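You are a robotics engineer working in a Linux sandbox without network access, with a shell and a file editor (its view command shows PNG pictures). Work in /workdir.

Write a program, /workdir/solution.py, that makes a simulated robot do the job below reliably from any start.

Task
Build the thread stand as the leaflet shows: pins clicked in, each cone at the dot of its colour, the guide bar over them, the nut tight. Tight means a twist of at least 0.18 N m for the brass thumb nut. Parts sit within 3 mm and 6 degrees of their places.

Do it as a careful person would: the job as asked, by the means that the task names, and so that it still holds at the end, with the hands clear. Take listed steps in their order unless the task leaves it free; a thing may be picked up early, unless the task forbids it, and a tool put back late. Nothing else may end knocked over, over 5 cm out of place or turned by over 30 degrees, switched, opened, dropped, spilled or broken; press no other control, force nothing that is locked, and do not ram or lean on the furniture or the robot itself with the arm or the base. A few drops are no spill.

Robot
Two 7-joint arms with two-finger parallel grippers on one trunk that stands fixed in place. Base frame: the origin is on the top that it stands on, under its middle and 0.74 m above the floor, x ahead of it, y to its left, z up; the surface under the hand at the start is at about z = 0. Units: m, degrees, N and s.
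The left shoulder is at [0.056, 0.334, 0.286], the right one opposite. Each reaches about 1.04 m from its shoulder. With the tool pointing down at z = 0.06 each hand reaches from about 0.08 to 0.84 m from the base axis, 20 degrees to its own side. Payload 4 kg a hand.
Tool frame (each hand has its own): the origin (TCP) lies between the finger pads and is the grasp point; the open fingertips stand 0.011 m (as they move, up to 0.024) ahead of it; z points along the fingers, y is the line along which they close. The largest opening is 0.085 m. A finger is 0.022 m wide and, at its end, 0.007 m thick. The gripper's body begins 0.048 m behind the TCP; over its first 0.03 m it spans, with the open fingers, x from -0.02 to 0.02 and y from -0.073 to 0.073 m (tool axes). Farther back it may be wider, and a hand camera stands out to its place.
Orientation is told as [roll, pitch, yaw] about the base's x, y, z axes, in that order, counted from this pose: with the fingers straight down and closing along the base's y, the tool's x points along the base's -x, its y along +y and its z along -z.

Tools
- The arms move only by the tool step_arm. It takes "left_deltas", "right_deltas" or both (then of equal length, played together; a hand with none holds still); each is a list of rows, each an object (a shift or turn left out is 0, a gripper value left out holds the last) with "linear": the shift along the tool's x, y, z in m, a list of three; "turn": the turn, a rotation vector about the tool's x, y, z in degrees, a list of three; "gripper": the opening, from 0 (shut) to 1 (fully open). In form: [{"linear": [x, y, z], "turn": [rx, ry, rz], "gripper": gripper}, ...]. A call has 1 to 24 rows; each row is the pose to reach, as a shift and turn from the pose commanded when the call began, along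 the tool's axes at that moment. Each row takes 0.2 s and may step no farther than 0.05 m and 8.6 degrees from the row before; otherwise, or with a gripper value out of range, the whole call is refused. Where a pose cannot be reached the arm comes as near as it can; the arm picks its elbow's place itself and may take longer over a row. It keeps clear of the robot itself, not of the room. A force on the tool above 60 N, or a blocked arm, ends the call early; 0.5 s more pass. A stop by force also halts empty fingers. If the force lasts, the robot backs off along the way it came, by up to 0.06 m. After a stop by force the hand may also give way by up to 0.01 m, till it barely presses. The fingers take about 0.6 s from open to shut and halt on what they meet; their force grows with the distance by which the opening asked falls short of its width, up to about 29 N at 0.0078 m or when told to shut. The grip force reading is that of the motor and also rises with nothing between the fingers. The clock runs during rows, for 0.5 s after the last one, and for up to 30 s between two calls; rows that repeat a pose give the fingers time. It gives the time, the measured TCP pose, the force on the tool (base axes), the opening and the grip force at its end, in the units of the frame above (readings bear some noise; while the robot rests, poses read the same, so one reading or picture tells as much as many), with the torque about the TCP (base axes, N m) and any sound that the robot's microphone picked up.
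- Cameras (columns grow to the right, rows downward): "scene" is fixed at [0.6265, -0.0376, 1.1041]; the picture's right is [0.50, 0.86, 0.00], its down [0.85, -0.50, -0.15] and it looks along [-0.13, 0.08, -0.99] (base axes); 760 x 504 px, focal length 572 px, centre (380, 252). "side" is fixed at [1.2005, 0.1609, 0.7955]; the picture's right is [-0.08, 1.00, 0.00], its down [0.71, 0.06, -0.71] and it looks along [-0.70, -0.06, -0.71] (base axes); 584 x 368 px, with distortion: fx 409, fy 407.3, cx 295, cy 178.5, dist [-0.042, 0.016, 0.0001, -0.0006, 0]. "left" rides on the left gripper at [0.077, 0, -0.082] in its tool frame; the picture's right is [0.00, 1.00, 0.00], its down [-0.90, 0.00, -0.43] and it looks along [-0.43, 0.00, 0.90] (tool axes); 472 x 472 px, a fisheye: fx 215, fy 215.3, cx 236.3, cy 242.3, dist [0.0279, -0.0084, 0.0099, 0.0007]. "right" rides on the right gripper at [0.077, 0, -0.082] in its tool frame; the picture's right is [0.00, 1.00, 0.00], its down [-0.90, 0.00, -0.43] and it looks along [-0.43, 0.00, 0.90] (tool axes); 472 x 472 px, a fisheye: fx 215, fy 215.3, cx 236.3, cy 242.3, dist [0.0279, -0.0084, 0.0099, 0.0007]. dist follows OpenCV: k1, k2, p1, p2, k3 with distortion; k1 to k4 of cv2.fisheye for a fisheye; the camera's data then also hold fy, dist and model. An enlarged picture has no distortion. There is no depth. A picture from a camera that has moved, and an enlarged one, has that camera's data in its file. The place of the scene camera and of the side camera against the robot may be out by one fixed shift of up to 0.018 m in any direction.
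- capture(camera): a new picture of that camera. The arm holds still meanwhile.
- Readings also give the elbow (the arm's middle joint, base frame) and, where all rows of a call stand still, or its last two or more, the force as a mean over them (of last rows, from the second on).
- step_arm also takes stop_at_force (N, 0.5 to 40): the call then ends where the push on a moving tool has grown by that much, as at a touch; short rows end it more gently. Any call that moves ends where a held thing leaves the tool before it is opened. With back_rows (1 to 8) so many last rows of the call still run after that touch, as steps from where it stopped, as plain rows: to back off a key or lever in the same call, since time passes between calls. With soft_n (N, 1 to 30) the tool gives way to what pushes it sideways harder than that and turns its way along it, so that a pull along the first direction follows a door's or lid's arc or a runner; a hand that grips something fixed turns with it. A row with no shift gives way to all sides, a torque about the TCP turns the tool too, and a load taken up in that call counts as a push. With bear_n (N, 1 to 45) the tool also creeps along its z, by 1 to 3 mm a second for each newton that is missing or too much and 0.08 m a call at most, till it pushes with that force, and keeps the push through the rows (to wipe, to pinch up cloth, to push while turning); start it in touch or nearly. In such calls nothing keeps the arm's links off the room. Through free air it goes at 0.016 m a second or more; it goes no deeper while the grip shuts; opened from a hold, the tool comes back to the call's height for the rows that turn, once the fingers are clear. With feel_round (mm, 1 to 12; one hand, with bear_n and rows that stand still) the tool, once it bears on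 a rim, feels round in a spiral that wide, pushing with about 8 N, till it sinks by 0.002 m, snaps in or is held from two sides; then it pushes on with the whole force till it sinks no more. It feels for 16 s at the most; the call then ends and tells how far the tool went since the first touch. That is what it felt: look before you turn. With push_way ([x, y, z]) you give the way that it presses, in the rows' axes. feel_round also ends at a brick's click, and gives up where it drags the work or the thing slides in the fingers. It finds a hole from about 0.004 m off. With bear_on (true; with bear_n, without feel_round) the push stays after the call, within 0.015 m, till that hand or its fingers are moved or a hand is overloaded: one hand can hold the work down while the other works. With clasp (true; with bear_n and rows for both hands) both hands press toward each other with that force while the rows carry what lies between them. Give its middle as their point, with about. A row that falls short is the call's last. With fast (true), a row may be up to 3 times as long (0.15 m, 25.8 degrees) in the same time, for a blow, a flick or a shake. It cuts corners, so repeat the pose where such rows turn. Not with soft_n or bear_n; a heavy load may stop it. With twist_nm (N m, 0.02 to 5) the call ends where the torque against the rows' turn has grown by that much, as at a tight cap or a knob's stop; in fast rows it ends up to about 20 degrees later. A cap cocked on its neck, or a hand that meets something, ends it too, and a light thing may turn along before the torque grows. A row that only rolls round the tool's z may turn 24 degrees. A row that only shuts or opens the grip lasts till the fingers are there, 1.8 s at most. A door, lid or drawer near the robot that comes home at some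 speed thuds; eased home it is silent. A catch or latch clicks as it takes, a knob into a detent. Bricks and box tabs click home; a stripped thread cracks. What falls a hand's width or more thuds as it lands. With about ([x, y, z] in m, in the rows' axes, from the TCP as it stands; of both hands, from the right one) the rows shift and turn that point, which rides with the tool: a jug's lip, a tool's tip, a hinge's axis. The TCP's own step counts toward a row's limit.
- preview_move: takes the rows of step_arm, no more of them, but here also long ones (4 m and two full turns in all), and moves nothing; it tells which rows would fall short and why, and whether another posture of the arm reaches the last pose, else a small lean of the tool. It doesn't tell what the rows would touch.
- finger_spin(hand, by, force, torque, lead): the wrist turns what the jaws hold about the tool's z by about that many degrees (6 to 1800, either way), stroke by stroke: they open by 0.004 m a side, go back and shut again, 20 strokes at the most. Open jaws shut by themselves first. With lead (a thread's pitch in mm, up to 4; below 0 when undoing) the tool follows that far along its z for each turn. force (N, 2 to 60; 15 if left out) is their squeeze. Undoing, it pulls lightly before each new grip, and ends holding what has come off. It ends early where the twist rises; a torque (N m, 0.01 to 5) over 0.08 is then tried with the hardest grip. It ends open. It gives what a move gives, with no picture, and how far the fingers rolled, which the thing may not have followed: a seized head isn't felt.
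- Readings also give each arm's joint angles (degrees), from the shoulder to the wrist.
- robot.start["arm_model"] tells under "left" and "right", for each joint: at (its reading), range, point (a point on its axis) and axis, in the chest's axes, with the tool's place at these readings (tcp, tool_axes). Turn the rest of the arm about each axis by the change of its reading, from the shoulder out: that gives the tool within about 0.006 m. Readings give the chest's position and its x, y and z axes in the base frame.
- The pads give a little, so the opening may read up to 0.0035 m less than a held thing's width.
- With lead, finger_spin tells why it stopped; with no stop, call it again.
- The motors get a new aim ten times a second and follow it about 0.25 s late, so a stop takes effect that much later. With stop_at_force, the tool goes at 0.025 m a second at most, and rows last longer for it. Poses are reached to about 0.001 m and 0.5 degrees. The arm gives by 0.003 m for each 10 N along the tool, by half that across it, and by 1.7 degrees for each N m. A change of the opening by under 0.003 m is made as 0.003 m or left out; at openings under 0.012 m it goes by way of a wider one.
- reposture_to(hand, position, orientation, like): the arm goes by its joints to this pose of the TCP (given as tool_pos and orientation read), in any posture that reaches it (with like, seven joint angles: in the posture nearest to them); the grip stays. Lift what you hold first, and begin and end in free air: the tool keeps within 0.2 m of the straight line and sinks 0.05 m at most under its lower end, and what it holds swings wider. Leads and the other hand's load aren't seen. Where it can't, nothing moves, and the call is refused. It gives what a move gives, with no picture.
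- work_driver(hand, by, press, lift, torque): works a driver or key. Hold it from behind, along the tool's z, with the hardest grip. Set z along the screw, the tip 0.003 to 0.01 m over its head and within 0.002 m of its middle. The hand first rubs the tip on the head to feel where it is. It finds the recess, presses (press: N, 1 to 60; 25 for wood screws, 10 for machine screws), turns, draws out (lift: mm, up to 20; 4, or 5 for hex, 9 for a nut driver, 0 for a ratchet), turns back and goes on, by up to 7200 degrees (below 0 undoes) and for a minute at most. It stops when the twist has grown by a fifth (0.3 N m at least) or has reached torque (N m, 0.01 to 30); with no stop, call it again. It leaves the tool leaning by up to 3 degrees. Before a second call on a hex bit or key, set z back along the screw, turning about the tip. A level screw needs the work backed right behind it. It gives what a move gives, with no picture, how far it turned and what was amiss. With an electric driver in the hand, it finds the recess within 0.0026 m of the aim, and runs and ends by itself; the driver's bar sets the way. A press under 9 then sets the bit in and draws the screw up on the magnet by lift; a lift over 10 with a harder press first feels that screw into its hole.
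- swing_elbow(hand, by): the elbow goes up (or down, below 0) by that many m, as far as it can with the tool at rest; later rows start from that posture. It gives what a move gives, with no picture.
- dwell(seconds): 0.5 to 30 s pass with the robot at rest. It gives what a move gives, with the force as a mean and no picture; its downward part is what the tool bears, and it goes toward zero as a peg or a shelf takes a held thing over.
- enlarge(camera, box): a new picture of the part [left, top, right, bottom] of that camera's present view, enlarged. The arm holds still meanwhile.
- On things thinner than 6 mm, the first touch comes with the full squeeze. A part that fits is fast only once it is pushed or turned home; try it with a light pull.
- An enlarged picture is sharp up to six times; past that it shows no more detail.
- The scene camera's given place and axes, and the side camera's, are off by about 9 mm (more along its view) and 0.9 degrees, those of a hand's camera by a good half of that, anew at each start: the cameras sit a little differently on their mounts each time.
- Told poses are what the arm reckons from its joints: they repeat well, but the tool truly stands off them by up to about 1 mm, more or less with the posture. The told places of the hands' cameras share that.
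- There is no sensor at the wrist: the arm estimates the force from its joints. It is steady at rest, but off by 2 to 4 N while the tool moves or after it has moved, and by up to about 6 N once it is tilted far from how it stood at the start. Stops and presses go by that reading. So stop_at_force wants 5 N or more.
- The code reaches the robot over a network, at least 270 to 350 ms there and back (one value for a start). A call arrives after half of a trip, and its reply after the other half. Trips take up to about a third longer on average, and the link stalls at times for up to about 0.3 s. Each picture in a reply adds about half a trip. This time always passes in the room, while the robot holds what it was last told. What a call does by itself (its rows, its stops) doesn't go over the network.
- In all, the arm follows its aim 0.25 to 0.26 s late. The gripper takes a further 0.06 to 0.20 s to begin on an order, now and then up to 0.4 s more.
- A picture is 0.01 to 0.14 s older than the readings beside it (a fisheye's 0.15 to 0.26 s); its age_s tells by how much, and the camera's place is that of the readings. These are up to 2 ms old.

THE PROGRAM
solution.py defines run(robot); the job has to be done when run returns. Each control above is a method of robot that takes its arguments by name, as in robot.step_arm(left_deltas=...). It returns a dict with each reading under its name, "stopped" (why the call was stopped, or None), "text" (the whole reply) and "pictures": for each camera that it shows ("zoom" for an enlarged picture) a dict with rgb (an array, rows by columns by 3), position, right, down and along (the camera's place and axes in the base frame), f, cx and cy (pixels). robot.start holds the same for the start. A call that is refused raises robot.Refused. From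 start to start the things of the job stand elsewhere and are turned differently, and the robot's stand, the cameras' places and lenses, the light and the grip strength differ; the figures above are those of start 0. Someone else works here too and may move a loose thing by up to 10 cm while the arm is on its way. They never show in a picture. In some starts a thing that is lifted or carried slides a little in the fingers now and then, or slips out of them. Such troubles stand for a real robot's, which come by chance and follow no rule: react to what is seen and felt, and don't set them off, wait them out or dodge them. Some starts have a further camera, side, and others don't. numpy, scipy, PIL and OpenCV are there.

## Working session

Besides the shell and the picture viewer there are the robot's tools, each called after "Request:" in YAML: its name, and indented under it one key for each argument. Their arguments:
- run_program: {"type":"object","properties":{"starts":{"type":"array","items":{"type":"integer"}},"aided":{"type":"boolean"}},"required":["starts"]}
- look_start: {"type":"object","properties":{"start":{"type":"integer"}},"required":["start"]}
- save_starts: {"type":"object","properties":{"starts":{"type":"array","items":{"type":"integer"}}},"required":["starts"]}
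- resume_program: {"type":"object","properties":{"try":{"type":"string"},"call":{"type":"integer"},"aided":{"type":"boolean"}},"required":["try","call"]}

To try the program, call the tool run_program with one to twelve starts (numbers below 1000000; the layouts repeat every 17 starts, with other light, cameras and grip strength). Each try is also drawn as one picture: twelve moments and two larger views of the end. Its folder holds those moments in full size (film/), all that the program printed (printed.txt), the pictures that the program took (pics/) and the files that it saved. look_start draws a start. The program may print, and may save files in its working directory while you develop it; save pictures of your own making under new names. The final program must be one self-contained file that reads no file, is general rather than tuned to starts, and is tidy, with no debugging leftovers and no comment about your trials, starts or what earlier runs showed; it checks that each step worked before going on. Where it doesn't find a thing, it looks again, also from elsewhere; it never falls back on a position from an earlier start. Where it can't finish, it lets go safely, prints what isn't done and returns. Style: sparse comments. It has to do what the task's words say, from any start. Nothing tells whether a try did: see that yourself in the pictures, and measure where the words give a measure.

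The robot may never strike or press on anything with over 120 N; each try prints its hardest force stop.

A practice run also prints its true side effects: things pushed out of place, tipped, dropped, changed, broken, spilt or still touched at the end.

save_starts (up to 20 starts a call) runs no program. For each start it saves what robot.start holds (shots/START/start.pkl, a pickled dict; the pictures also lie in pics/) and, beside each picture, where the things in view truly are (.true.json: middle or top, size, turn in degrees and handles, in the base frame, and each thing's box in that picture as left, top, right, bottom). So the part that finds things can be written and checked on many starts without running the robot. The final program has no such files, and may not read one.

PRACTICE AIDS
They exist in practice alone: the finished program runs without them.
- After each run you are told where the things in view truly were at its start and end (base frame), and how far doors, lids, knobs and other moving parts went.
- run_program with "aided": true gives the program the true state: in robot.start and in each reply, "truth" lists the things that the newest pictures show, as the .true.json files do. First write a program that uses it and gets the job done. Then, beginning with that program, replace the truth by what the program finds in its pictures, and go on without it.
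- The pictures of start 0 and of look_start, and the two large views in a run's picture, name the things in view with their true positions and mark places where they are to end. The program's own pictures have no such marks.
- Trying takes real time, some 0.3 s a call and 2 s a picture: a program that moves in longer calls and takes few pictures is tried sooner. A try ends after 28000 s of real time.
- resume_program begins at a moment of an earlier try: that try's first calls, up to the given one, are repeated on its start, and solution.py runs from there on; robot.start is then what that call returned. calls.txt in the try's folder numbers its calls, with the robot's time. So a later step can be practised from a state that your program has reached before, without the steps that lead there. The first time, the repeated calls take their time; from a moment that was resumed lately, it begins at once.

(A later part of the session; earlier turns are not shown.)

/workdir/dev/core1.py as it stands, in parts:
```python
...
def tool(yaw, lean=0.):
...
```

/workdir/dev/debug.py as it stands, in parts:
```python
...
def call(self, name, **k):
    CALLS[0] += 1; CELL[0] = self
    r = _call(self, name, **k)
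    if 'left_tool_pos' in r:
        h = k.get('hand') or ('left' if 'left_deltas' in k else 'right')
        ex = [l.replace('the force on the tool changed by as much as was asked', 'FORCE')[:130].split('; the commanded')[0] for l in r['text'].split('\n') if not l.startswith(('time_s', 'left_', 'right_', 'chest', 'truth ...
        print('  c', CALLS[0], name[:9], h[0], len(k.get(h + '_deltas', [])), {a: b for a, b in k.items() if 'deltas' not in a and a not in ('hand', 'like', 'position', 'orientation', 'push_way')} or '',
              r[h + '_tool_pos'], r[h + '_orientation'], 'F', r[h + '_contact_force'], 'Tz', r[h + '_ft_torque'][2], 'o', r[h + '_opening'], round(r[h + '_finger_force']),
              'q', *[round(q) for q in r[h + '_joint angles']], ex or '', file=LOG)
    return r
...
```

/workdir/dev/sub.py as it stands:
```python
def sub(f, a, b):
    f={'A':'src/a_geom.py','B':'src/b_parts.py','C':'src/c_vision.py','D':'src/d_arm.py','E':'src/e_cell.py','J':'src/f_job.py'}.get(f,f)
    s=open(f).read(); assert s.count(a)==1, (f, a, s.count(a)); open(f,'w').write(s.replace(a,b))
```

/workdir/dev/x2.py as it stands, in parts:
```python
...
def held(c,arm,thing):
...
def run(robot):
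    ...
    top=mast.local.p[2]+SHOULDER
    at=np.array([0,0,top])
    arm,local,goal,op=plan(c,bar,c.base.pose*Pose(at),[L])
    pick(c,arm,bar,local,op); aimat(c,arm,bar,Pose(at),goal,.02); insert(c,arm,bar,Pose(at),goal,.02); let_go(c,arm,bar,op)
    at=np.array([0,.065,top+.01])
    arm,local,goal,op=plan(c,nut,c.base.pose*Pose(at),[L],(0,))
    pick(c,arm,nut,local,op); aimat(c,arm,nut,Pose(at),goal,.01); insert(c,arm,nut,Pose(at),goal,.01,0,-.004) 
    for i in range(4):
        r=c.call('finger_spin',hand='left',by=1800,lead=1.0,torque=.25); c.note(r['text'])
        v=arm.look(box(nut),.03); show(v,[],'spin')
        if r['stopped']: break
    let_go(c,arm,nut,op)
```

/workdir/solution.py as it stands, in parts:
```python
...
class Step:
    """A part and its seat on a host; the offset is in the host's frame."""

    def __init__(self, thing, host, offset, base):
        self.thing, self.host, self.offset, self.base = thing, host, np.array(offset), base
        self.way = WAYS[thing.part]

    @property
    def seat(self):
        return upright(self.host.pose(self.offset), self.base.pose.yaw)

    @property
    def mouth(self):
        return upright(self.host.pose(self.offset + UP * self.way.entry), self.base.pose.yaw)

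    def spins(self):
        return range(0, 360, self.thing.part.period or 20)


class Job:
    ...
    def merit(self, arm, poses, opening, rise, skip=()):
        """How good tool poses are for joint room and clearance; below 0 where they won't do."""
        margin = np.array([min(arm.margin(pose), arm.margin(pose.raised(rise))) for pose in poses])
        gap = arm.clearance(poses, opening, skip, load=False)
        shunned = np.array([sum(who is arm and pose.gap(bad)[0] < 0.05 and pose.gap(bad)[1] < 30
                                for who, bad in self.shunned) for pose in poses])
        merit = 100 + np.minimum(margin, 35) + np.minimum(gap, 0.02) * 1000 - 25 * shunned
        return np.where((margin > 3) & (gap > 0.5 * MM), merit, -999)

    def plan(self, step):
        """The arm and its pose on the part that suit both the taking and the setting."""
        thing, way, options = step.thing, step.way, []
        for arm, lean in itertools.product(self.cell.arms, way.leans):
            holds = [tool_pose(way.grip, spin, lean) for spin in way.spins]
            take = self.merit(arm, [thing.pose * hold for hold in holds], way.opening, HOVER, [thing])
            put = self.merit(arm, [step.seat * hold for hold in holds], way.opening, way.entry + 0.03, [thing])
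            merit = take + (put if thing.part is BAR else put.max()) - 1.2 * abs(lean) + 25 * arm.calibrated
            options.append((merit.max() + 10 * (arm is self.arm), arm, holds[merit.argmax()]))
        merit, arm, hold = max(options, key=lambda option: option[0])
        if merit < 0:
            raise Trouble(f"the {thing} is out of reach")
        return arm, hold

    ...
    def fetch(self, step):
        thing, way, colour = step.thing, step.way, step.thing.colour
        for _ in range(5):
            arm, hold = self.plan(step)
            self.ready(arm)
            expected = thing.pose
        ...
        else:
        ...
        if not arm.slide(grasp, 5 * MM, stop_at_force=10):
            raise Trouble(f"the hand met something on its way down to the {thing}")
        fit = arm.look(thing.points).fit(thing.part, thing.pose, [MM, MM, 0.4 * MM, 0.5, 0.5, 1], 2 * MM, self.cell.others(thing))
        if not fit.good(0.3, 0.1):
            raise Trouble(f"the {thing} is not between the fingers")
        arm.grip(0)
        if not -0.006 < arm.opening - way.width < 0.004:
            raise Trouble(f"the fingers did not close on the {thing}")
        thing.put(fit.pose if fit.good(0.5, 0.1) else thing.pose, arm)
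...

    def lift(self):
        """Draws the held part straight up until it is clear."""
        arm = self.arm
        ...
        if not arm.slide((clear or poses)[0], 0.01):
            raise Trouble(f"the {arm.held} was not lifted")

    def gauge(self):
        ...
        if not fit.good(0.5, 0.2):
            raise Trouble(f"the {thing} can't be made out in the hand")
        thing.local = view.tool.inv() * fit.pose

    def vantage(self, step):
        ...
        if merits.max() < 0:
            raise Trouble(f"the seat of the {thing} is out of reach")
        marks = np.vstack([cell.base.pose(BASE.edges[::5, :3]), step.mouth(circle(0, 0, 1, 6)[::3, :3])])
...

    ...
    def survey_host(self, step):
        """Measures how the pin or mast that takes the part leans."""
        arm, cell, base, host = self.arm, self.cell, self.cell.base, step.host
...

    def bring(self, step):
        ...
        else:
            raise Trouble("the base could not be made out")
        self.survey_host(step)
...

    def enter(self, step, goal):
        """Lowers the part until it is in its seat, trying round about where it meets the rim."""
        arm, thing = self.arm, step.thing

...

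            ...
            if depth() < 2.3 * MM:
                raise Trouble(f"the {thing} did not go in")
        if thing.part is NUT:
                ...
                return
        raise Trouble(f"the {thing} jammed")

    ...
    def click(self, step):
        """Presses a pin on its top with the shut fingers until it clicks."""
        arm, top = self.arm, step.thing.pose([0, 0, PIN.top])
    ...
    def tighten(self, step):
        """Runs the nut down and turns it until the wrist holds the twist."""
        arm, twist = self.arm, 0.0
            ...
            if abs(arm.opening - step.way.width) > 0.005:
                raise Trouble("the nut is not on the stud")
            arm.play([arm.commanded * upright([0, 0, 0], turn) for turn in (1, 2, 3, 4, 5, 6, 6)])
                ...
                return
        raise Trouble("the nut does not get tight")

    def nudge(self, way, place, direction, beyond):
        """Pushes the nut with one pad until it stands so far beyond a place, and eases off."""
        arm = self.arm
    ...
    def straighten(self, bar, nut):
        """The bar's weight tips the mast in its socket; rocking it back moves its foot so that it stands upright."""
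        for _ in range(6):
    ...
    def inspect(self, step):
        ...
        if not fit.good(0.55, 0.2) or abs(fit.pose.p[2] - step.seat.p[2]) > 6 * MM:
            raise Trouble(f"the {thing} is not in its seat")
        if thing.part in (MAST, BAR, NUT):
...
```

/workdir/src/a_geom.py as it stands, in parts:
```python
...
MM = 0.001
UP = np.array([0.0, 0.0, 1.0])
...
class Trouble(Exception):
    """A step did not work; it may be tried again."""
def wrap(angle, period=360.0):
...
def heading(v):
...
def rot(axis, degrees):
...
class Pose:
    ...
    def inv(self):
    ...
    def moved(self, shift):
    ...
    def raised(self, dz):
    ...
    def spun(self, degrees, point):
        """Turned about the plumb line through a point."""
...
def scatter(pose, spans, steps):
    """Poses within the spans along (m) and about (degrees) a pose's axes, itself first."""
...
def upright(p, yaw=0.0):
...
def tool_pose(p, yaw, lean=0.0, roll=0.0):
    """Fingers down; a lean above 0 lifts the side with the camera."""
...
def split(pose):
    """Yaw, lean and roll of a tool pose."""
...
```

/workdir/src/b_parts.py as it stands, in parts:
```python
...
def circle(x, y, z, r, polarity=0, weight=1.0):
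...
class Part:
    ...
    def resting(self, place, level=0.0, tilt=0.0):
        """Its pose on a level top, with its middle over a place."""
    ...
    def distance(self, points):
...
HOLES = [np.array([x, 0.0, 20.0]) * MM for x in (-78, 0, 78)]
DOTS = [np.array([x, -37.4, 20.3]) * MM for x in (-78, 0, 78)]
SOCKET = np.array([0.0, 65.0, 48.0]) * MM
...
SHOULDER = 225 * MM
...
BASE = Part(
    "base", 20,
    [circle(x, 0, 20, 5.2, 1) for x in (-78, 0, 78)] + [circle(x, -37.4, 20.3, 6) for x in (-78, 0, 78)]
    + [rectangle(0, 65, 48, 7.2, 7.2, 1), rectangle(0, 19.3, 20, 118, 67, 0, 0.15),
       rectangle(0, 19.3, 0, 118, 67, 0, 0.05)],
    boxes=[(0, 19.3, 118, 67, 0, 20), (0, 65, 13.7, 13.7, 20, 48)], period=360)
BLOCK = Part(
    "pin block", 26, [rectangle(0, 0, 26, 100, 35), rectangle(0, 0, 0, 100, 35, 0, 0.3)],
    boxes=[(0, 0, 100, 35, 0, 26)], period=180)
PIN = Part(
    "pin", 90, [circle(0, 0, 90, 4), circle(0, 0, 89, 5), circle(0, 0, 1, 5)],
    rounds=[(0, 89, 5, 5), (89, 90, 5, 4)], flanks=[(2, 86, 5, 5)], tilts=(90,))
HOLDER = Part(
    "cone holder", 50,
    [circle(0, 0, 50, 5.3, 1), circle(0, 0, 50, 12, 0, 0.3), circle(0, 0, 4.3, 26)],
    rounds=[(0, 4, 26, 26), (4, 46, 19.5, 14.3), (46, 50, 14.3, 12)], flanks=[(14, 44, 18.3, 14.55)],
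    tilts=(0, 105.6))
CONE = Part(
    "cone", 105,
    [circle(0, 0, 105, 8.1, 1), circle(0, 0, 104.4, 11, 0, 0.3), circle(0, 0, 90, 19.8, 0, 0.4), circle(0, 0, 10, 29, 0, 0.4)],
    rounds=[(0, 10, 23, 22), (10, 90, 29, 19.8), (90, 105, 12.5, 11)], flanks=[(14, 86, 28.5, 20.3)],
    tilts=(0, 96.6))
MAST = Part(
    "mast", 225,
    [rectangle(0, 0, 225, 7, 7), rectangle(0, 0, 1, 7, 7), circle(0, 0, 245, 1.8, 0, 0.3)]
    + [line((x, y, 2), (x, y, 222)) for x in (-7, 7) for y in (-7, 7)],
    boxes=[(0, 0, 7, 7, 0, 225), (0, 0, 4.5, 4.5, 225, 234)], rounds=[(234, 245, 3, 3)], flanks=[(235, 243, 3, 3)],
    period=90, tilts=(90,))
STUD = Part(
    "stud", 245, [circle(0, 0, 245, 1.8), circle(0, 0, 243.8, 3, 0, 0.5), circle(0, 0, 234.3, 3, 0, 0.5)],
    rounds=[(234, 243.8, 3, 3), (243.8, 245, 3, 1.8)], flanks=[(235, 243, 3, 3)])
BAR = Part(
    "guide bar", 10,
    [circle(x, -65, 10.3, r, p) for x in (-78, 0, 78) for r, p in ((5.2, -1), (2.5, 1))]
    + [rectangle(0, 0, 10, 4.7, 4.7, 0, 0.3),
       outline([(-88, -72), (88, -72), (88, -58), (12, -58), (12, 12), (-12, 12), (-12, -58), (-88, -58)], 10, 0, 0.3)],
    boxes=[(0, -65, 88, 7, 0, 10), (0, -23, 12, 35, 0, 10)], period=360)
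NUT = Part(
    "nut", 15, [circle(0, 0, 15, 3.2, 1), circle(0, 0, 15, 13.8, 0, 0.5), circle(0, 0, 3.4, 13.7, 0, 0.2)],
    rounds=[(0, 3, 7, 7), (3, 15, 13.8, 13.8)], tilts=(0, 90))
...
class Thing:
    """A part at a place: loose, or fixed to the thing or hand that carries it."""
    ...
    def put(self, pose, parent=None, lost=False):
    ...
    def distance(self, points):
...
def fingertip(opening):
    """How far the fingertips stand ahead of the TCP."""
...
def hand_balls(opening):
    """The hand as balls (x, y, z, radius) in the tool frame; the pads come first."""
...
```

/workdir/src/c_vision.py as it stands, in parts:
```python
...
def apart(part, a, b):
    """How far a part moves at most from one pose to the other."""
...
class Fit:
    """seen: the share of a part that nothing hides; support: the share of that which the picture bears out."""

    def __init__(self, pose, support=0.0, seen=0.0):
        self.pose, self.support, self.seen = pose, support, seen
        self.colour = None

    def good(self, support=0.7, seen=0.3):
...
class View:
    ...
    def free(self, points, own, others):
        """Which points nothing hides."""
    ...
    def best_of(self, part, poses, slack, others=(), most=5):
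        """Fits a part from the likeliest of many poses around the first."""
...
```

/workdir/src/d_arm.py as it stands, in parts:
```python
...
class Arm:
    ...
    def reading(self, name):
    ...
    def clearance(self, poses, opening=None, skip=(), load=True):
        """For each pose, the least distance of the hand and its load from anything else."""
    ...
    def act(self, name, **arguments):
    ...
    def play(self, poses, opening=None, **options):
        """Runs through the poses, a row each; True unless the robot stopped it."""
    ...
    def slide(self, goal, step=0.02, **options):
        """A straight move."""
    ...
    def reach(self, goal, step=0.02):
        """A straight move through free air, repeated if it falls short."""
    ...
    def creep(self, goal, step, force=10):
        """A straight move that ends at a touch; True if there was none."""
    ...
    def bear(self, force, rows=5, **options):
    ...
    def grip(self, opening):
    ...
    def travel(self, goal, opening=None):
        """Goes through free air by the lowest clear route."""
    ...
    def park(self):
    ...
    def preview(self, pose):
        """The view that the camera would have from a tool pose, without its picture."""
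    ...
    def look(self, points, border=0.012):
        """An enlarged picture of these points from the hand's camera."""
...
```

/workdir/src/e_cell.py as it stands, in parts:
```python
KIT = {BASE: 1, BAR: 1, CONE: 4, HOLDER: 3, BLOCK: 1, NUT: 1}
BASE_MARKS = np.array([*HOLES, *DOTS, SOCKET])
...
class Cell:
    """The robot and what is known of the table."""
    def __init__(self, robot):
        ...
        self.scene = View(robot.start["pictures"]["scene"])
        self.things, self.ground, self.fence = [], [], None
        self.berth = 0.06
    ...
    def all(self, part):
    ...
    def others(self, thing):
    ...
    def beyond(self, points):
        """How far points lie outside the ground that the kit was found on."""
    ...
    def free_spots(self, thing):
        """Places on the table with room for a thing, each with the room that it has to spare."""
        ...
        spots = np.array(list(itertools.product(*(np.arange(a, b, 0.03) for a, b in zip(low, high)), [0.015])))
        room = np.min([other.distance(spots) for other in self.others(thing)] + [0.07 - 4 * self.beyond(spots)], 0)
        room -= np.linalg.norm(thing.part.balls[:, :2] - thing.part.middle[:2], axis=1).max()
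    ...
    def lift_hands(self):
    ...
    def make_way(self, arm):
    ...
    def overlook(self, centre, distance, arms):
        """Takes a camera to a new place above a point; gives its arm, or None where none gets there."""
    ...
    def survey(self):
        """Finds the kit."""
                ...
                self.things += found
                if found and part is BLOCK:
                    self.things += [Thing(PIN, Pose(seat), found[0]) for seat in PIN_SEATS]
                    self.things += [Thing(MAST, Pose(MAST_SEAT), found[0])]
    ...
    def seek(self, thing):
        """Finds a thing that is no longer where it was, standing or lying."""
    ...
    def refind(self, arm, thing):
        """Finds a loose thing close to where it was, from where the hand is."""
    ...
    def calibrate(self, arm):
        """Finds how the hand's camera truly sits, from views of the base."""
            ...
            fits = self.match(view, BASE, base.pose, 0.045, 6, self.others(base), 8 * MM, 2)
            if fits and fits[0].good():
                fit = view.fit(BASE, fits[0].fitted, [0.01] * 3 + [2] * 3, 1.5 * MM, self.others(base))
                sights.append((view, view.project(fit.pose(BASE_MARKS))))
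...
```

View /workdir/tmp/m.png

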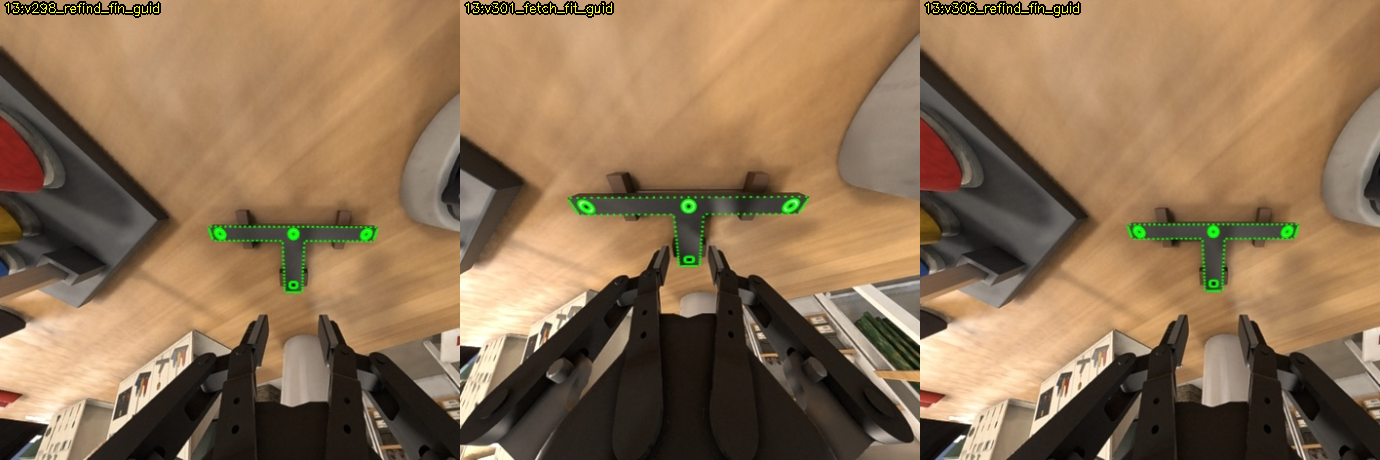

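```bash
cd /workdir && cat > src/f_job.py <<'EOF'


class Way:
    """How a part is handled, in mm: where the TCP holds it, its width there, how deep it enters, and where
    along it the pads take it when it lies on its side. Holds come in groups that differ by a spin only."""

    def __init__(self, part, grip, width, entry, sides=(), spins=(range(0, 360, 20),), leans=(0, -12, 12, -25, 25, -35, 35)):
        self.part, self.grip, self.width, self.entry = part, np.array(grip) * MM, width * MM, entry * MM
        self.opening = self.width + 22 * MM
        self.standing = [(1.2 * abs(lean), [self.top_hold(spin, lean) for spin in group]) for lean in leans for group in spins]
        self.lying = [(8 * rank + abs(lean - 65), [self.side_hold(z * MM, spin, sign * lean)])
                      for rank, z in enumerate(sides) for lean in range(45, 90, 10) for spin, sign in ((180, 1), (0, -1))]

    def corners(self, hold):
        return hold([[x, 0, fingertip(self.width)] for x in (-11 * MM, 11 * MM)])

    def top_hold(self, spin, lean):
        """The pads stay above the part's foot."""
        hold = tool_pose(self.grip, spin, lean)
        return hold * Pose([0, 0, min(0, self.corners(hold)[:, 2].min() - 1.7 * MM) / math.cos(math.radians(lean))])

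    def side_hold(self, z, spin, lean):
        """The pads reach a little beyond the part's axis."""
        hold = tool_pose([0, 0, 0], spin, lean)
        hold = hold.moved([0.35 * self.width, 0, z] - max(self.corners(hold), key=lambda corner: corner[0]))
        return hold.raised(max(0, 1.7 * MM - self.corners(hold)[:, 2].min()))

    def holds(self, lying):
        """Groups of holds, each with its cost, in which only the pads touch the part."""
        balls = hand_balls(self.width)[30:]
        return [(cost, group) for cost, group in (self.lying if lying else self.standing)
                if (self.part.distance(group[0](balls[:, :3])) - balls[:, 3]).min() > -MM]


WAYS = {way.part: way for way in (
    Way(PIN, (0, 0, 68), 10, 14, (65, 48)),
    Way(HOLDER, (0, 0, 38), 36, 76, (36,)),
    Way(CONE, (0, 0, 80), 46, 70.5, (74,)),
    Way(MAST, (0, 0, 208), 14, 28, (125, 165, 85), (range(0, 360, 90),)),
    Way(BAR, (0, -8, 22), 24, 20, (), ((90,), (270,))),
    Way(NUT, (0, 0, 26), 27.6, 10, (12,), leans=(0,)))}
HOVER = 0.08
STEM = np.array([(0, 12, 10), (0, -72, 10)]) * MM
PECKS = np.array([(0, 0), (0, 0), (0, 0), (1, 0), (-1, 0), (0, 1), (0, -1), (1.8, 0), (-1.8, 0)]) * MM
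TIGHT = 0.27


class Step:
    """A part and its seat on a host; the offset is in the host's frame."""

    def __init__(self, thing, host, offset, base, colour=None):
        self.thing, self.host, self.offset, self.base, self.colour = thing, host, np.array(offset), base, colour
        self.way = WAYS[thing.part]
        self.origin = Thing(thing.part, thing.local, thing.parent)
        self.fast = thing.part not in (PIN, NUT)
        self.rejected, self.fumbles = [], 0

    @property
    def seat(self):
        return upright(self.host.pose(self.offset), self.base.pose.yaw)

    @property
    def mouth(self):
        return upright(self.host.pose(self.offset + UP * self.way.entry), self.base.pose.yaw)

    @property
    def seated(self):
        return self.thing.parent is self.base

    def squared(self, pose):
        """The yaw nearest to a pose's in which the part fits its seat."""
        period = self.thing.part.period
        return pose.yaw - wrap(pose.yaw - self.seat.yaw, period) if period else pose.yaw

    def __str__(self):
        return f"{self.colour} cone" if self.colour else self.thing.part.name


class Job:
    def __init__(self, robot):
        self.cell = Cell(robot)
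        self.arm = self.cell.arms[0]
        self.shunned = []
        self.steps, self.done = [], []

    def merit(self, arm, poses, opening, rise, skip=()):
        """How good tool poses are for joint room and clearance; below 0 where they won't do."""
        merits = np.full(len(poses), -999.0)
        for i, (pose, gap) in enumerate(zip(poses, arm.clearance(poses, opening, skip, load=False))):
            margin = min(arm.margin(pose), arm.margin(pose.raised(rise))) if gap > 0.5 * MM else 0
            if margin > 3:
                failures = sum(who is arm and np.linalg.norm((pose.p - bad.p)[:2]) < 0.04 and pose.gap(bad)[1] < 25
                               for who, bad in self.shunned)
                merits[i] = 100 + min(margin, 35) + min(gap, 0.02) * 1000 - 25 * min(failures, 3)
        return merits

    def seatings(self, arm, step, hold):
        """The tool's poses with the part in its seat, and their merits."""
        poses = [step.seat * upright([0, 0, 0], spin) * hold for spin in range(0, 360, step.thing.part.period or 20)]
        merits = self.merit(arm, poses, step.way.opening, step.way.entry + 0.045, [step.thing])
        return poses, merits - 999 * (step.thing.part is NUT and hold.tilt < 172)

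    def landings(self, arm, thing, hold):
        """The tool's poses with the part standing on a free spot of the table, and their merits."""
        places = [(thing.part.resting(spot).spun(yaw, spot), room) for spot, room in self.cell.free_spots(thing)
                  for yaw in range(0, 360, 30)]
        poses = [place * hold for place, _ in places]
        merits = self.merit(arm, poses, WAYS[thing.part].opening, HOVER, [thing])
        return poses, merits + [400 * min(room, 0.06) for _, room in places]

    def plan(self, step):
        """The arm and its pose on the part that suit both the taking and the setting."""
        thing, options = step.thing, []
        for arm, (cost, holds) in itertools.product(self.cell.arms, step.way.holds(thing.pose.lying)):
            take = self.merit(arm, [thing.pose * hold for hold in holds], step.way.opening, HOVER, [thing])
            if take.max() > 0:
                options.append((take.max() - cost + 25 * arm.calibrated + 10 * (arm is self.arm), arm, holds[take.argmax()]))
        for setting in (lambda arm, hold: self.seatings(arm, step, hold), lambda arm, hold: self.landings(arm, thing, hold)):
            ranked = [(take + setting(arm, hold)[1].max(), arm, hold) for take, arm, hold in options]
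            ranked = [option for option in ranked if option[0] > 0]
            if ranked:
                return max(ranked, key=lambda option: option[0])[1:]
        raise Trouble(f"the {thing} is out of reach")

    def ready(self, arm):
        self.cell.make_way(arm)
        self.arm = arm
        if not arm.calibrated:
            self.cell.calibrate(arm)

    def choose_cone(self, step):
        loose = [cone for cone in self.cell.all(CONE) if cone.parent is None and cone not in step.rejected]
        if not loose:
            raise Trouble(f"there is no {step.colour} cone")
        step.thing = max(loose, key=lambda cone: (cone.colour == step.colour, cone is step.thing))

    def sight(self, thing):
        """Finds the thing from above it; False if it had to be sought elsewhere."""
        arm, cell, block = self.arm, self.cell, thing.parent
        if not cell.refind(arm, block or thing):
            cell.seek(block or thing)
            return False
        if block:
            poses = scatter(thing.pose, [4 * MM, 4 * MM, 0, 0, 0, 0], [MM] * 6)
            fit = arm.look(thing.points).best_of(thing.part, poses, [2 * MM, 2 * MM, 0.5 * MM, 1, 1, 1], cell.others(thing), 3)
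            if not fit.good(0.6, 0.2):
                thing.put(thing.pose, lost=True)
                cell.seek(thing)
                return False
            thing.put(fit.pose, block)
        return True

    def hover(self, step):
        """Takes the open hand over the part and finds it there; gives the hold."""
        for _ in range(7):
            if step.colour:
                self.choose_cone(step)
            thing = step.thing
            if thing.lost:
                self.cell.seek(thing)
            arm, hold = self.plan(step)
            self.ready(arm)
            expected = thing.pose
            arm.travel((expected * hold).raised(HOVER), step.way.opening)
            if self.sight(thing):
                if thing.colour != step.colour:
                    step.rejected.append(thing)
                elif apart(thing.part, expected, thing.pose) < 0.015:
                    return hold
        raise Trouble(f"the {step} could not be made out")

    def fetch(self, step):
        hold = self.hover(step)
        arm, thing, way = self.arm, step.thing, step.way
        step.origin = Thing(thing.part, thing.local, thing.parent)
        lying, grasp = thing.pose.lying, thing.pose * hold
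        arm.reach(grasp.raised(HOVER - 0.015))
        if not arm.creep(grasp, 5 * MM):
            raise Trouble(f"the hand met something on its way down to the {thing}")
        if not lying:
            slack = [MM, MM, 0.4 * MM, 0.5, 0.5, 1]
            fit = arm.look(thing.points).fit(thing.part, thing.pose, slack, 2 * MM, self.cell.others(thing))
            if not fit.good(0.3, 0.1):
                raise Trouble(f"the {thing} is not between the fingers")
            if fit.good(0.5, 0.1):
                thing.put(fit.pose, thing.parent)
        arm.grip(0)
        if not -0.006 < arm.opening - way.width < 0.004:
            raise Trouble(f"the fingers did not close on the {thing}")
        thing.put(thing.pose, arm)
        thing.local.p[1] -= thing.local(way.grip * [1, 1, 0.5])[1]
        if lying:
            thing.local = hold.inv()
        arm.held, arm.width = thing, arm.opening
        self.lift()
        if lying:
            self.gauge()

    def lift(self):
        """Draws the held part straight up until it is clear."""
        arm = self.arm
        poses = [arm.commanded.raised(rise) for rise in np.arange(0.03, 0.125, 0.01)]
        clear = [pose for pose in poses if min(t.distance((pose * arm.held.local)(arm.held.part.balls[:, :3])).min()
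                                               for t in self.cell.others(arm.held)) > 0.008]
        if not arm.slide((clear or poses)[0], 0.01):
            raise Trouble(f"the {arm.held} was not lifted")

    def gauge(self):
        """Measures how the part sits in the hand; gives how far it has slid or swung."""
        arm, thing = self.arm, self.arm.held
        points = thing.pose(STEM) if thing.part is BAR else thing.points
        view = arm.look(np.vstack([points, points - thing.pose.R[:, 2] * min(0.03, thing.part.top / 2)]), 0.015)
        slack = [MM, MM, MM, 1.5, 1.5, 1 if thing.part.period else 0]
        fit = view.fit(thing.part, view.tool * thing.local, slack, 2 * MM)
        pads = Pose([0, 0, 0.015], rot((0, 1, 0), math.degrees(math.atan2(-thing.local.R[0, 2], -thing.local.R[2, 2]))))
        before, after = view.tool * pads, pads.inv() * thing.local
        for swing, coarse in ((21, 1), (66, 2)):
            slides = itertools.product(sorted(np.arange(-swing, swing + 1, 1.5 * coarse), key=abs),
                                       sorted(range(-6, 7, coarse), key=abs), sorted(range(-12, 43, coarse), key=abs))
            poses = [before * Pose(np.array([x, 0, z]) * MM, turn) * after for angle, group in itertools.groupby(slides, lambda s: s[0])
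                     for turn in [rot((0, 1, 0), angle)] for _, x, z in group]
            slid = view.best_of(thing.part, poses, slack)
            fit = slid if slid.seen > 0.2 and slid.support > fit.support + 0.08 else fit
            if fit.good(0.65, 0.2):
                break
        if not fit.good(0.5, 0.2):
            raise Trouble(f"the {thing} can't be made out in the hand")
        was, thing.local = thing.local, view.tool.inv() * fit.pose
        return apart(thing.part, was, thing.local)

    def put_down(self):
        """Stands the held part on a free spot of the table."""
        arm, thing = self.arm, self.arm.held
        for _ in range(3):
            poses, merits = self.landings(arm, thing, thing.local.inv())
            if merits.max() < 0:
                raise Trouble(f"there is no room to put the {thing} down")
            place = poses[merits.argmax()] * thing.local
            arm.travel(poses[merits.argmax()].raised(0.045))
            if self.gauge() < 0.02:
                break
        goal = place * thing.local.inv()
        arm.reach(goal.raised(0.03))
        self.set_free(goal.raised(-2 * MM))

    def set_free(self, goal):
        """Lowers the held part until it touches, and lets go."""
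        arm, thing = self.arm, self.arm.held
        if arm.creep(goal.raised(8 * MM), 4 * MM, 8):
            arm.creep(goal, MM, 6)
        thing.put(thing.part.resting(thing.middle).spun(thing.pose.yaw, thing.middle))
        arm.held = None
        arm.grip(WAYS[thing.part].opening)
        self.withdraw()

    def vantage(self, step):
        """A pose beside the seat from which the camera sees it."""
        arm, thing, cell = self.arm, step.thing, self.cell
        goals, merits = self.seatings(arm, step, thing.local.inv())
        marks = np.vstack([cell.base.pose(BASE.edges[::5, :3]), step.mouth(circle(0, 0, 1, 6)[::3, :3])])
        weights = np.r_[BASE.edges[::5, 7] / BASE.edges[::5, 7].sum(), np.full(10, 0.1)]
        options = []
        for i in np.argsort(-merits)[:8]:
            back, side = rot(UP, split(goals[i])[0])[:, :2].T
            size = min(thing.part.radius, 0.03) + 0.008
            for shift in (back * size, side * (size + 0.01), -side * (size + 0.01), -back * 0.08):
                pose = goals[i].moved(step.mouth.p - step.seat.p + shift).raised(0.04)
                if merits[i] > 0 and arm.margin(pose) > 3 and arm.clearance([pose])[0] > 0.008:
                    blocking = cell.others(thing) + [Thing(thing.part, pose * thing.local)]
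                    seen = arm.preview(pose).free(marks, cell.base, [t for t in blocking if t is not cell.base]) @ weights
                    options.append((merits[i] + 25 * seen - 100 * np.linalg.norm(shift), pose))
        if not options:
            raise Trouble(f"the seat of the {thing} is out of reach")
        return max(options, key=lambda option: option[0])[1]

    def fit_base(self):
        cell, base = self.cell, self.cell.base
        view = self.arm.look(base.pose(BASE_MARKS), 0.03)
        return view.fit(BASE, base.pose, [3 * MM, 3 * MM, 0.7 * MM, 0, 0, 1], 3 * MM, cell.others(base))

    def survey_base(self):
        """Measures the base from where the hand is; False if it can't be made out."""
        fit = self.fit_base()
        if not fit.good(0.7, 0.1) and self.cell.refind(self.arm, self.cell.base):
            fit = self.fit_base()
        if fit.good(0.6, 0.1):
            self.cell.base.put(fit.pose)
        return fit.good(0.6, 0.1)

    def survey_host(self, step):
        """Measures how the pin or mast that takes the part leans."""
        arm, cell, base, host = self.arm, self.cell, self.cell.base, step.host
        if host is not base:
            part = STUD if step.thing.part is NUT else host.part
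            view = arm.look(step.mouth([[0, 0, 0], [0, 0, -0.02]]), 0.015)
            leans = scatter(host.pose, [0, 0, 0, 1.2, 1.2, 0], [0.15] * 6)
            fit = view.best_of(part, leans, [0.1 * MM, 0.1 * MM, 0.2 * MM, 0.5, 0.5, 0], cell.others(host), most=3)
            if fit.good(0.55, 0.15):
                host.put(fit.pose, base)

    def bring(self, step):
        """Carries the part to beside its seat and measures both."""
        for _ in range(5):
            expected = step.mouth.p
            self.arm.travel(self.vantage(step))
            slid = self.gauge()
            if not self.survey_base():
                self.cell.seek(self.cell.base)
            elif np.linalg.norm(step.mouth.p - expected) < 0.01 and slid < 0.015:
                return self.survey_host(step)
        raise Trouble("the base could not be made out")

    def line_up(self, step):
        """Takes the part to just over its seat; gives the tool's pose with the part at the mouth."""
        arm, thing = self.arm, step.thing
        goal = upright(step.mouth.p, step.squared(thing.pose)) * thing.local.inv()
        if arm.pose.gap(goal)[0] > 0.02:
            arm.reach(goal.raised(max(0.018, arm.pose.p[2] - goal.p[2] - 0.01)))
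        if not arm.creep(goal.raised(8 * MM), 5 * MM):
            raise Trouble(f"the {thing} met something over its seat")
        return goal

    def enter(self, step):
        """Lowers the part until it is in its seat, trying round about where it meets the rim."""
        arm, thing = self.arm, step.thing

        def depth():
            return step.mouth.p[2] - thing.pose.p[2]

        goal = self.line_up(step)
        for count, peck in enumerate(PECKS):
            if count == 2:
                arm.reach(arm.commanded.raised(0.01))
                self.gauge()
                goal = self.line_up(step)
            pose = goal.moved(rot(UP, split(goal)[0]) @ [*peck, 0])
            if arm.creep(pose.raised(3 * MM), 3 * MM, 9):
                arm.creep(pose.raised(-4.5 * MM), 1.3 * MM, 9)
            if depth() > 2.3 * MM:
                break
            arm.slide(arm.commanded.raised(4 * MM))
        else:
            arm.creep(goal.raised(MM), 2 * MM, 9)
            arm.bear(8, 3, feel_round=4)
            if depth() < 2.3 * MM:
                raise Trouble(f"the {thing} did not go in")
        if thing.part is NUT:
            return
        short = 5.5 * MM if thing.part is PIN else 2 * MM
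        for _ in range(3):
            arm.creep(arm.commanded.moved(step.seat.p - step.mouth.p + UP * (depth() - 1.5 * MM)), 4 * MM)
            if thing.part is BAR and depth() < step.way.entry - short:
                arm.bear(10, 3, feel_round=3)
            if depth() > step.way.entry - short or "snap" in self.cell.heard:
                return
        raise Trouble(f"the {thing} jammed")

    def seat_part(self, step):
        """Takes the part to its seat, starts it there and lets go."""
        if not self.arm.held:
            self.fetch(step)
            if self.seatings(self.arm, step, step.thing.local.inv())[1].max() < 0:
                self.put_down()
                self.fetch(step)
        arm, thing = self.arm, step.thing
        self.bring(step)
        self.cell.heard = ""
        self.enter(step)
        if "snap" not in self.cell.heard:
            fit = self.fit_base()
            if fit.seen > 0.2 and fit.support < 0.3:
                raise Trouble("the base has moved")
            if thing.part is PIN:
                arm.bear(18)
        if thing.part is PIN:
            step.fast = "snap" in self.cell.heard
        place = step.seat.p
        if thing.part is NUT:
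            arm.act("finger_spin", by=900, lead=1.0, torque=0.25)
            place[2] = thing.pose.p[2]
        thing.put(upright(place, step.squared(thing.pose)), self.cell.base)
        arm.held = None
        arm.grip(step.way.opening)
        self.withdraw()

    def withdraw(self):
        arm = self.arm
        rises = [rise for rise in (HOVER, 0.06, 0.045) if arm.margin(arm.pose.raised(rise)) > 2]
        arm.reach(arm.pose.raised((rises or [0.03])[0]))

    def click(self, step):
        """Presses a pin on its top with the shut fingers until it clicks."""
        arm, top = self.arm, step.thing.pose([0, 0, PIN.top])
        poses = [tool_pose(top, spin, lean) * Pose([0, 0, -fingertip(0)]) for lean in (0, -12, 12, -25, 25) for spin in range(0, 360, 20)]
        merits = self.merit(arm, poses, 0, 0.03, [step.thing]) - [2 * abs(split(p)[1]) + p.gap(arm.pose)[1] / 20 for p in poses]
        pose = poses[merits.argmax()]
        self.cell.heard = ""
        arm.travel(pose.raised(0.025), 0)
        arm.creep(pose.raised(-MM), 2 * MM, 8)
        for force in (28, 38, 45, 45):
            if "snap" not in self.cell.heard:
                arm.bear(force)
        arm.reach(pose.raised(0.03))
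        arm.grip(step.way.opening)
        arm.reach(pose.raised(0.05))
        self.inspect(step)
        if "snap" not in self.cell.heard and self.stands_proud(step):
            raise Trouble("the pin does not click in")

    def stands_proud(self, step):
        return True

    def over_nut(self, step, height):
        """The tool's pose for the nut at a height over its seat, with room for the wrist to turn."""
        bearing = self.arm.bearing(step.seat.p)
        yaw = bearing + np.clip((split(self.arm.pose)[0] - bearing) % 360, 60, 320)
        return tool_pose(step.seat.p + step.way.grip + UP * height, yaw)

    def twist(self, step):
        """Turns the snug nut a little farther; gives the twist that it held."""
        arm = self.arm
        arm.grip(step.way.opening)
        arm.reach(self.over_nut(step, 0))
        arm.grip(0)
        if abs(arm.opening - step.way.width) > 0.005:
            raise Trouble("the nut is not on the stud")
        arm.play([arm.commanded * upright([0, 0, 0], turn) for turn in (1, 2, 3, 4, 5, 6, 6)])
        loaded = arm.reading("ft_torque")[2]
        arm.grip(step.way.opening)
        return loaded - arm.reading("ft_torque")[2]

    def tighten(self, step):
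        """Runs the nut down and turns it until the wrist holds the twist."""
        arm, twist = self.arm, 0.0
        pose = self.over_nut(step, max(step.thing.pose.p[2] - step.seat.p[2], 1.5 * MM))
        arm.travel(pose.raised(0.04), step.way.opening)
        if not arm.creep(pose, 5 * MM):
            raise Trouble("the hand met something on its way down to the nut")
        for _ in range(6):
            if not arm.act("finger_spin", by=900, lead=1.0, torque=0.25)["stopped"]:
                height = max(arm.pose.p[2] - step.way.grip[2] - step.seat.p[2], 1.5 * MM)
                arm.reach(tool_pose(step.seat.raised(height)(step.way.grip), split(arm.pose)[0]))
                continue
            for _ in range(12):
                twist = self.twist(step)
                if not 0.07 < twist < TIGHT:
                    break
            if twist >= TIGHT:
                step.thing.put(step.seat, self.cell.base)
                self.withdraw()
                self.inspect(step)
                if step.thing.pose.p[2] - step.seat.p[2] > 2.5 * MM:
                    raise Trouble("the nut is stuck above the bar")
                return
        raise Trouble("the nut does not get tight")

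    def nudge(self, way, place, direction, beyond):
        """Pushes the nut with one pad until it stands so far beyond a place, and eases off."""
        arm = self.arm
        poses = [tool_pose(place + way.grip, heading(direction) + turn) for turn in (90, 270)]
        pose = max(poses, key=lambda pose: min(arm.margin(pose), 25) - pose.gap(arm.pose)[1] / 30)
        arm.travel(pose.raised(0.04), way.opening)
        arm.reach(pose, 0.01)
        room = (arm.opening - way.width) / 2
        arm.slide(pose.moved(direction * (room + beyond)), MM)
        arm.slide(pose.moved(direction * (room - 2 * MM)), 0.3 * MM)
        arm.reach(pose)
        self.withdraw()

    def straighten(self, bar, nut):
        """The bar's weight tips the mast in its socket; rocking it back moves its foot so that it stands upright."""
        for _ in range(6):
            self.survey_base()
            self.inspect(bar)
            true = self.cell.base.pose * Pose(SOCKET + UP * (SHOULDER - WAYS[MAST].entry))
            aside, back, _ = true.inv()(bar.thing.pose(BAR.middle / 2)) - BAR.middle / 2
            if math.hypot(aside, back) < 1.8 * MM:
                return
            if abs(aside) > 1.4 * MM:
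                place = bar.thing.pose([0, 0, BAR.top])[:2] - true.R[:2, 0] * aside
                self.nudge(nut.way, np.r_[place, nut.seat.p[2]], -np.sign(aside) * true.R[:, 0], 0)
            else:
                self.nudge(nut.way, true([0, 0, BAR.top]), true.R[:, 1], 3.7 * MM)

    def seen_in_seat(self, step):
        thing = step.thing
        view = self.arm.look(thing.points, 0.02)
        if thing.part is BAR:
            poses = scatter(thing.pose, [3 * MM, 3 * MM, 0, 3, 0, 6], [MM, MM, MM, 1.5, 1, 0.75])
            slack = [MM, MM, MM, 2, 2, 1]
        elif thing.part is NUT:
            poses, slack = scatter(thing.pose, [3 * MM, 3 * MM, 6 * MM, 0, 0, 0], [MM] * 6), [MM, MM, MM, 1, 1, 0]
        else:
            poses, slack = scatter(thing.pose, [0, 0, 6 * MM, 0, 0, 0], [MM] * 6), [0.3 * MM, 0.3 * MM, 2 * MM, 0.5, 0.5, 0.5]
        fit = view.best_of(thing.part, poses, slack, self.cell.others(thing), 3)
        if not fit.good(0.55, 0.2) or abs(fit.pose.p[2] - step.seat.p[2]) > (12 if thing.part is NUT else 6) * MM:
            return False
        if thing.part in (MAST, BAR, NUT):
            thing.put(fit.pose, self.cell.base)
        return True

    def inspect(self, step):
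        """Checks by pictures, from several sides if need be, that the part is in its seat."""
        arm, cell, thing = self.arm, self.cell, step.thing
        for attempt in range(3):
            if attempt and cell.overlook(thing.pose([0, 0, thing.part.top]), 0.24, [arm]) and not self.survey_base():
                cell.seek(cell.base)
            elif self.seen_in_seat(step):
                return
        thing.put(thing.pose, lost=True)
        step.fast = thing.part not in (PIN, NUT)
        cell.seek(thing)
        raise Trouble(f"the {thing} is not in its seat")

    def fit_part(self, step):
        if not step.seated:
            self.seat_part(step)
        self.inspect(step)
        if not step.fast:
            (self.click if step.thing.part is PIN else self.tighten)(step)
            step.fast = True

    def recover(self, step):
        """Gets the hand clear; a part that was let fall at either end of its way may still be there."""
        arm, thing = self.arm, step.thing
        self.shunned.append((arm, arm.pose))
        if not arm.held:
            arm.grip(max(arm.opening, step.way.opening))
        if arm.pose.p[2] < 0.4:
            self.withdraw()
        if arm.held:
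            step.fumbles += 1
            if step.fumbles % 2 == 0:
                self.put_down()
        elif thing.lost:
            for pose, parent in ((step.origin.pose, step.origin.parent), (step.seat, step.base)):
                if np.linalg.norm((thing.pose.p - pose.p)[:2]) < 0.008 and not pose.lying:
                    thing.put(pose, parent)

    def mount(self, step):
        self.shunned, self.cell.mirages = [], []
        for attempt in range(8):
            try:
                if attempt:
                    self.recover(step)
                return self.fit_part(step)
            except Trouble as trouble:
                print(f"Trouble with the {step}: {trouble}.")
        raise Trouble(f"the {step} could not be fitted")

    def prepare(self):
        """Finds the kit, reads the dots and lists the steps in the leaflet's order."""
        cell = self.cell
        cell.lift_hands()
        cell.survey()
        missing = [part.name for part, count in KIT.items() if len(cell.all(part)) < min(count, len(HOLES))]
        if missing:
            raise Trouble("not found: " + ", ".join(missing))
        for arm in cell.arms * 2:
            with suppress(Trouble):
                self.ready(arm)
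                break
        readings = [dots for dots in cell.dot_votes if len(set(dots) - {"black"}) == len(DOTS)]
        if not readings:
            raise Trouble("the dots on the base can't be read")
        base, pins, mast = cell.base, cell.all(PIN), cell.all(MAST)[0]
        dots = max(readings, key=readings.count)
        steps = [Step(pin, base, hole - UP * WAYS[PIN].entry, base) for pin, hole in zip(pins, HOLES)]
        steps += [Step(holder, pin, UP * WAYS[PIN].entry, base) for holder, pin in zip(cell.all(HOLDER), pins)]
        steps += [Step(cone, base, hole + UP * 5.5 * MM, base, dot) for cone, dot, hole in zip(cell.all(CONE), dots, HOLES)]
        steps += [Step(mast, base, SOCKET - UP * WAYS[MAST].entry, base), Step(cell.all(BAR)[0], mast, UP * SHOULDER, base),
                  Step(cell.all(NUT)[0], mast, UP * (SHOULDER + BAR.top), base)]
        self.steps = steps

    def build(self):
        if not self.steps:
            self.prepare()
        while self.steps:
            step = self.steps[0]
            if step.colour and step.seated:
                self.choose_cone(step)
            self.mount(step)
            self.done.append(self.steps.pop(0))
        self.straighten(*self.done[-2:])

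    def leave(self):
        """Puts down what is held and takes the hands clear."""
        arm = self.arm
        with suppress(Trouble):
            if arm.held:
                self.put_down()
        with suppress(Trouble):
            if arm.held:
                self.set_free(arm.pose.raised(-arm.held.points[:, 2].min()))
            arm.grip(max(arm.opening, 0.05))
        for arm in self.cell.arms:
            with suppress(Trouble):
                arm.park()


def run(robot):
    job = Job(robot)
    try:
        job.build()
    except Trouble as trouble:
        print(f"Not finished: {trouble}.")
        print("Not done:", ", ".join(map(str, job.steps)) or ("setting the mast upright" if job.done else "all steps"))
    job.leave()
EOF
python3 - <<'E'
exec(open('/workdir/dev/sub.py').read())
import os; os.chdir('/workdir')
sub('E','''            if fits and fits[0].good():
                fit = view.fit(BASE, fits[0].fitted, [0.01] * 3 + [2] * 3, 1.5 * MM, self.others(base))''','''            if fits and fits[0].good():
                fit = view.fit(BASE, fits[0].seen_at, [0.01] * 3 + [2] * 3, 1.5 * MM, self.others(base))''')
sub('C','''    """seen: the share of a part that nothing hides; support: the share of that which the picture bears out."""

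    def __init__(self, pose, support=0.0, seen=0.0):
        self.pose, self.support, self.seen = pose, support, seen
        self.colour = None''','''    """seen: the share of a part that nothing hides; support: the share of that which the picture bears out."""

    def __init__(self, pose, support=0.0, seen=0.0):
        self.pose, self.support, self.seen = pose, support, seen
        self.seen_at, self.colour = pose, None''')
sub('E','''        room = np.min([other.distance(spots) for other in self.others(thing)] + [0.07 - 4 * self.beyond(spots)], 0)''','''        room = [other.distance(spots) for other in self.others(thing)] + [0.07 - 4 * self.beyond(spots)]
        room = np.min(room + [np.linalg.norm(spots - self.rest, axis=1) - 0.07], 0)''')
sub('E','''        self.things, self.ground, self.fence = [], [], None''','''        self.things, self.ground, self.fence, self.rest = [], [], None, None''')
sub('E','''                if found and part is BLOCK:
                    self.things += [Thing(PIN''','''                if found and part is BAR:
                    self.rest = found[0].middle
                if found and part is BLOCK:
                    self.things += [Thing(PIN''')
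E
```

```text
(no output)
```

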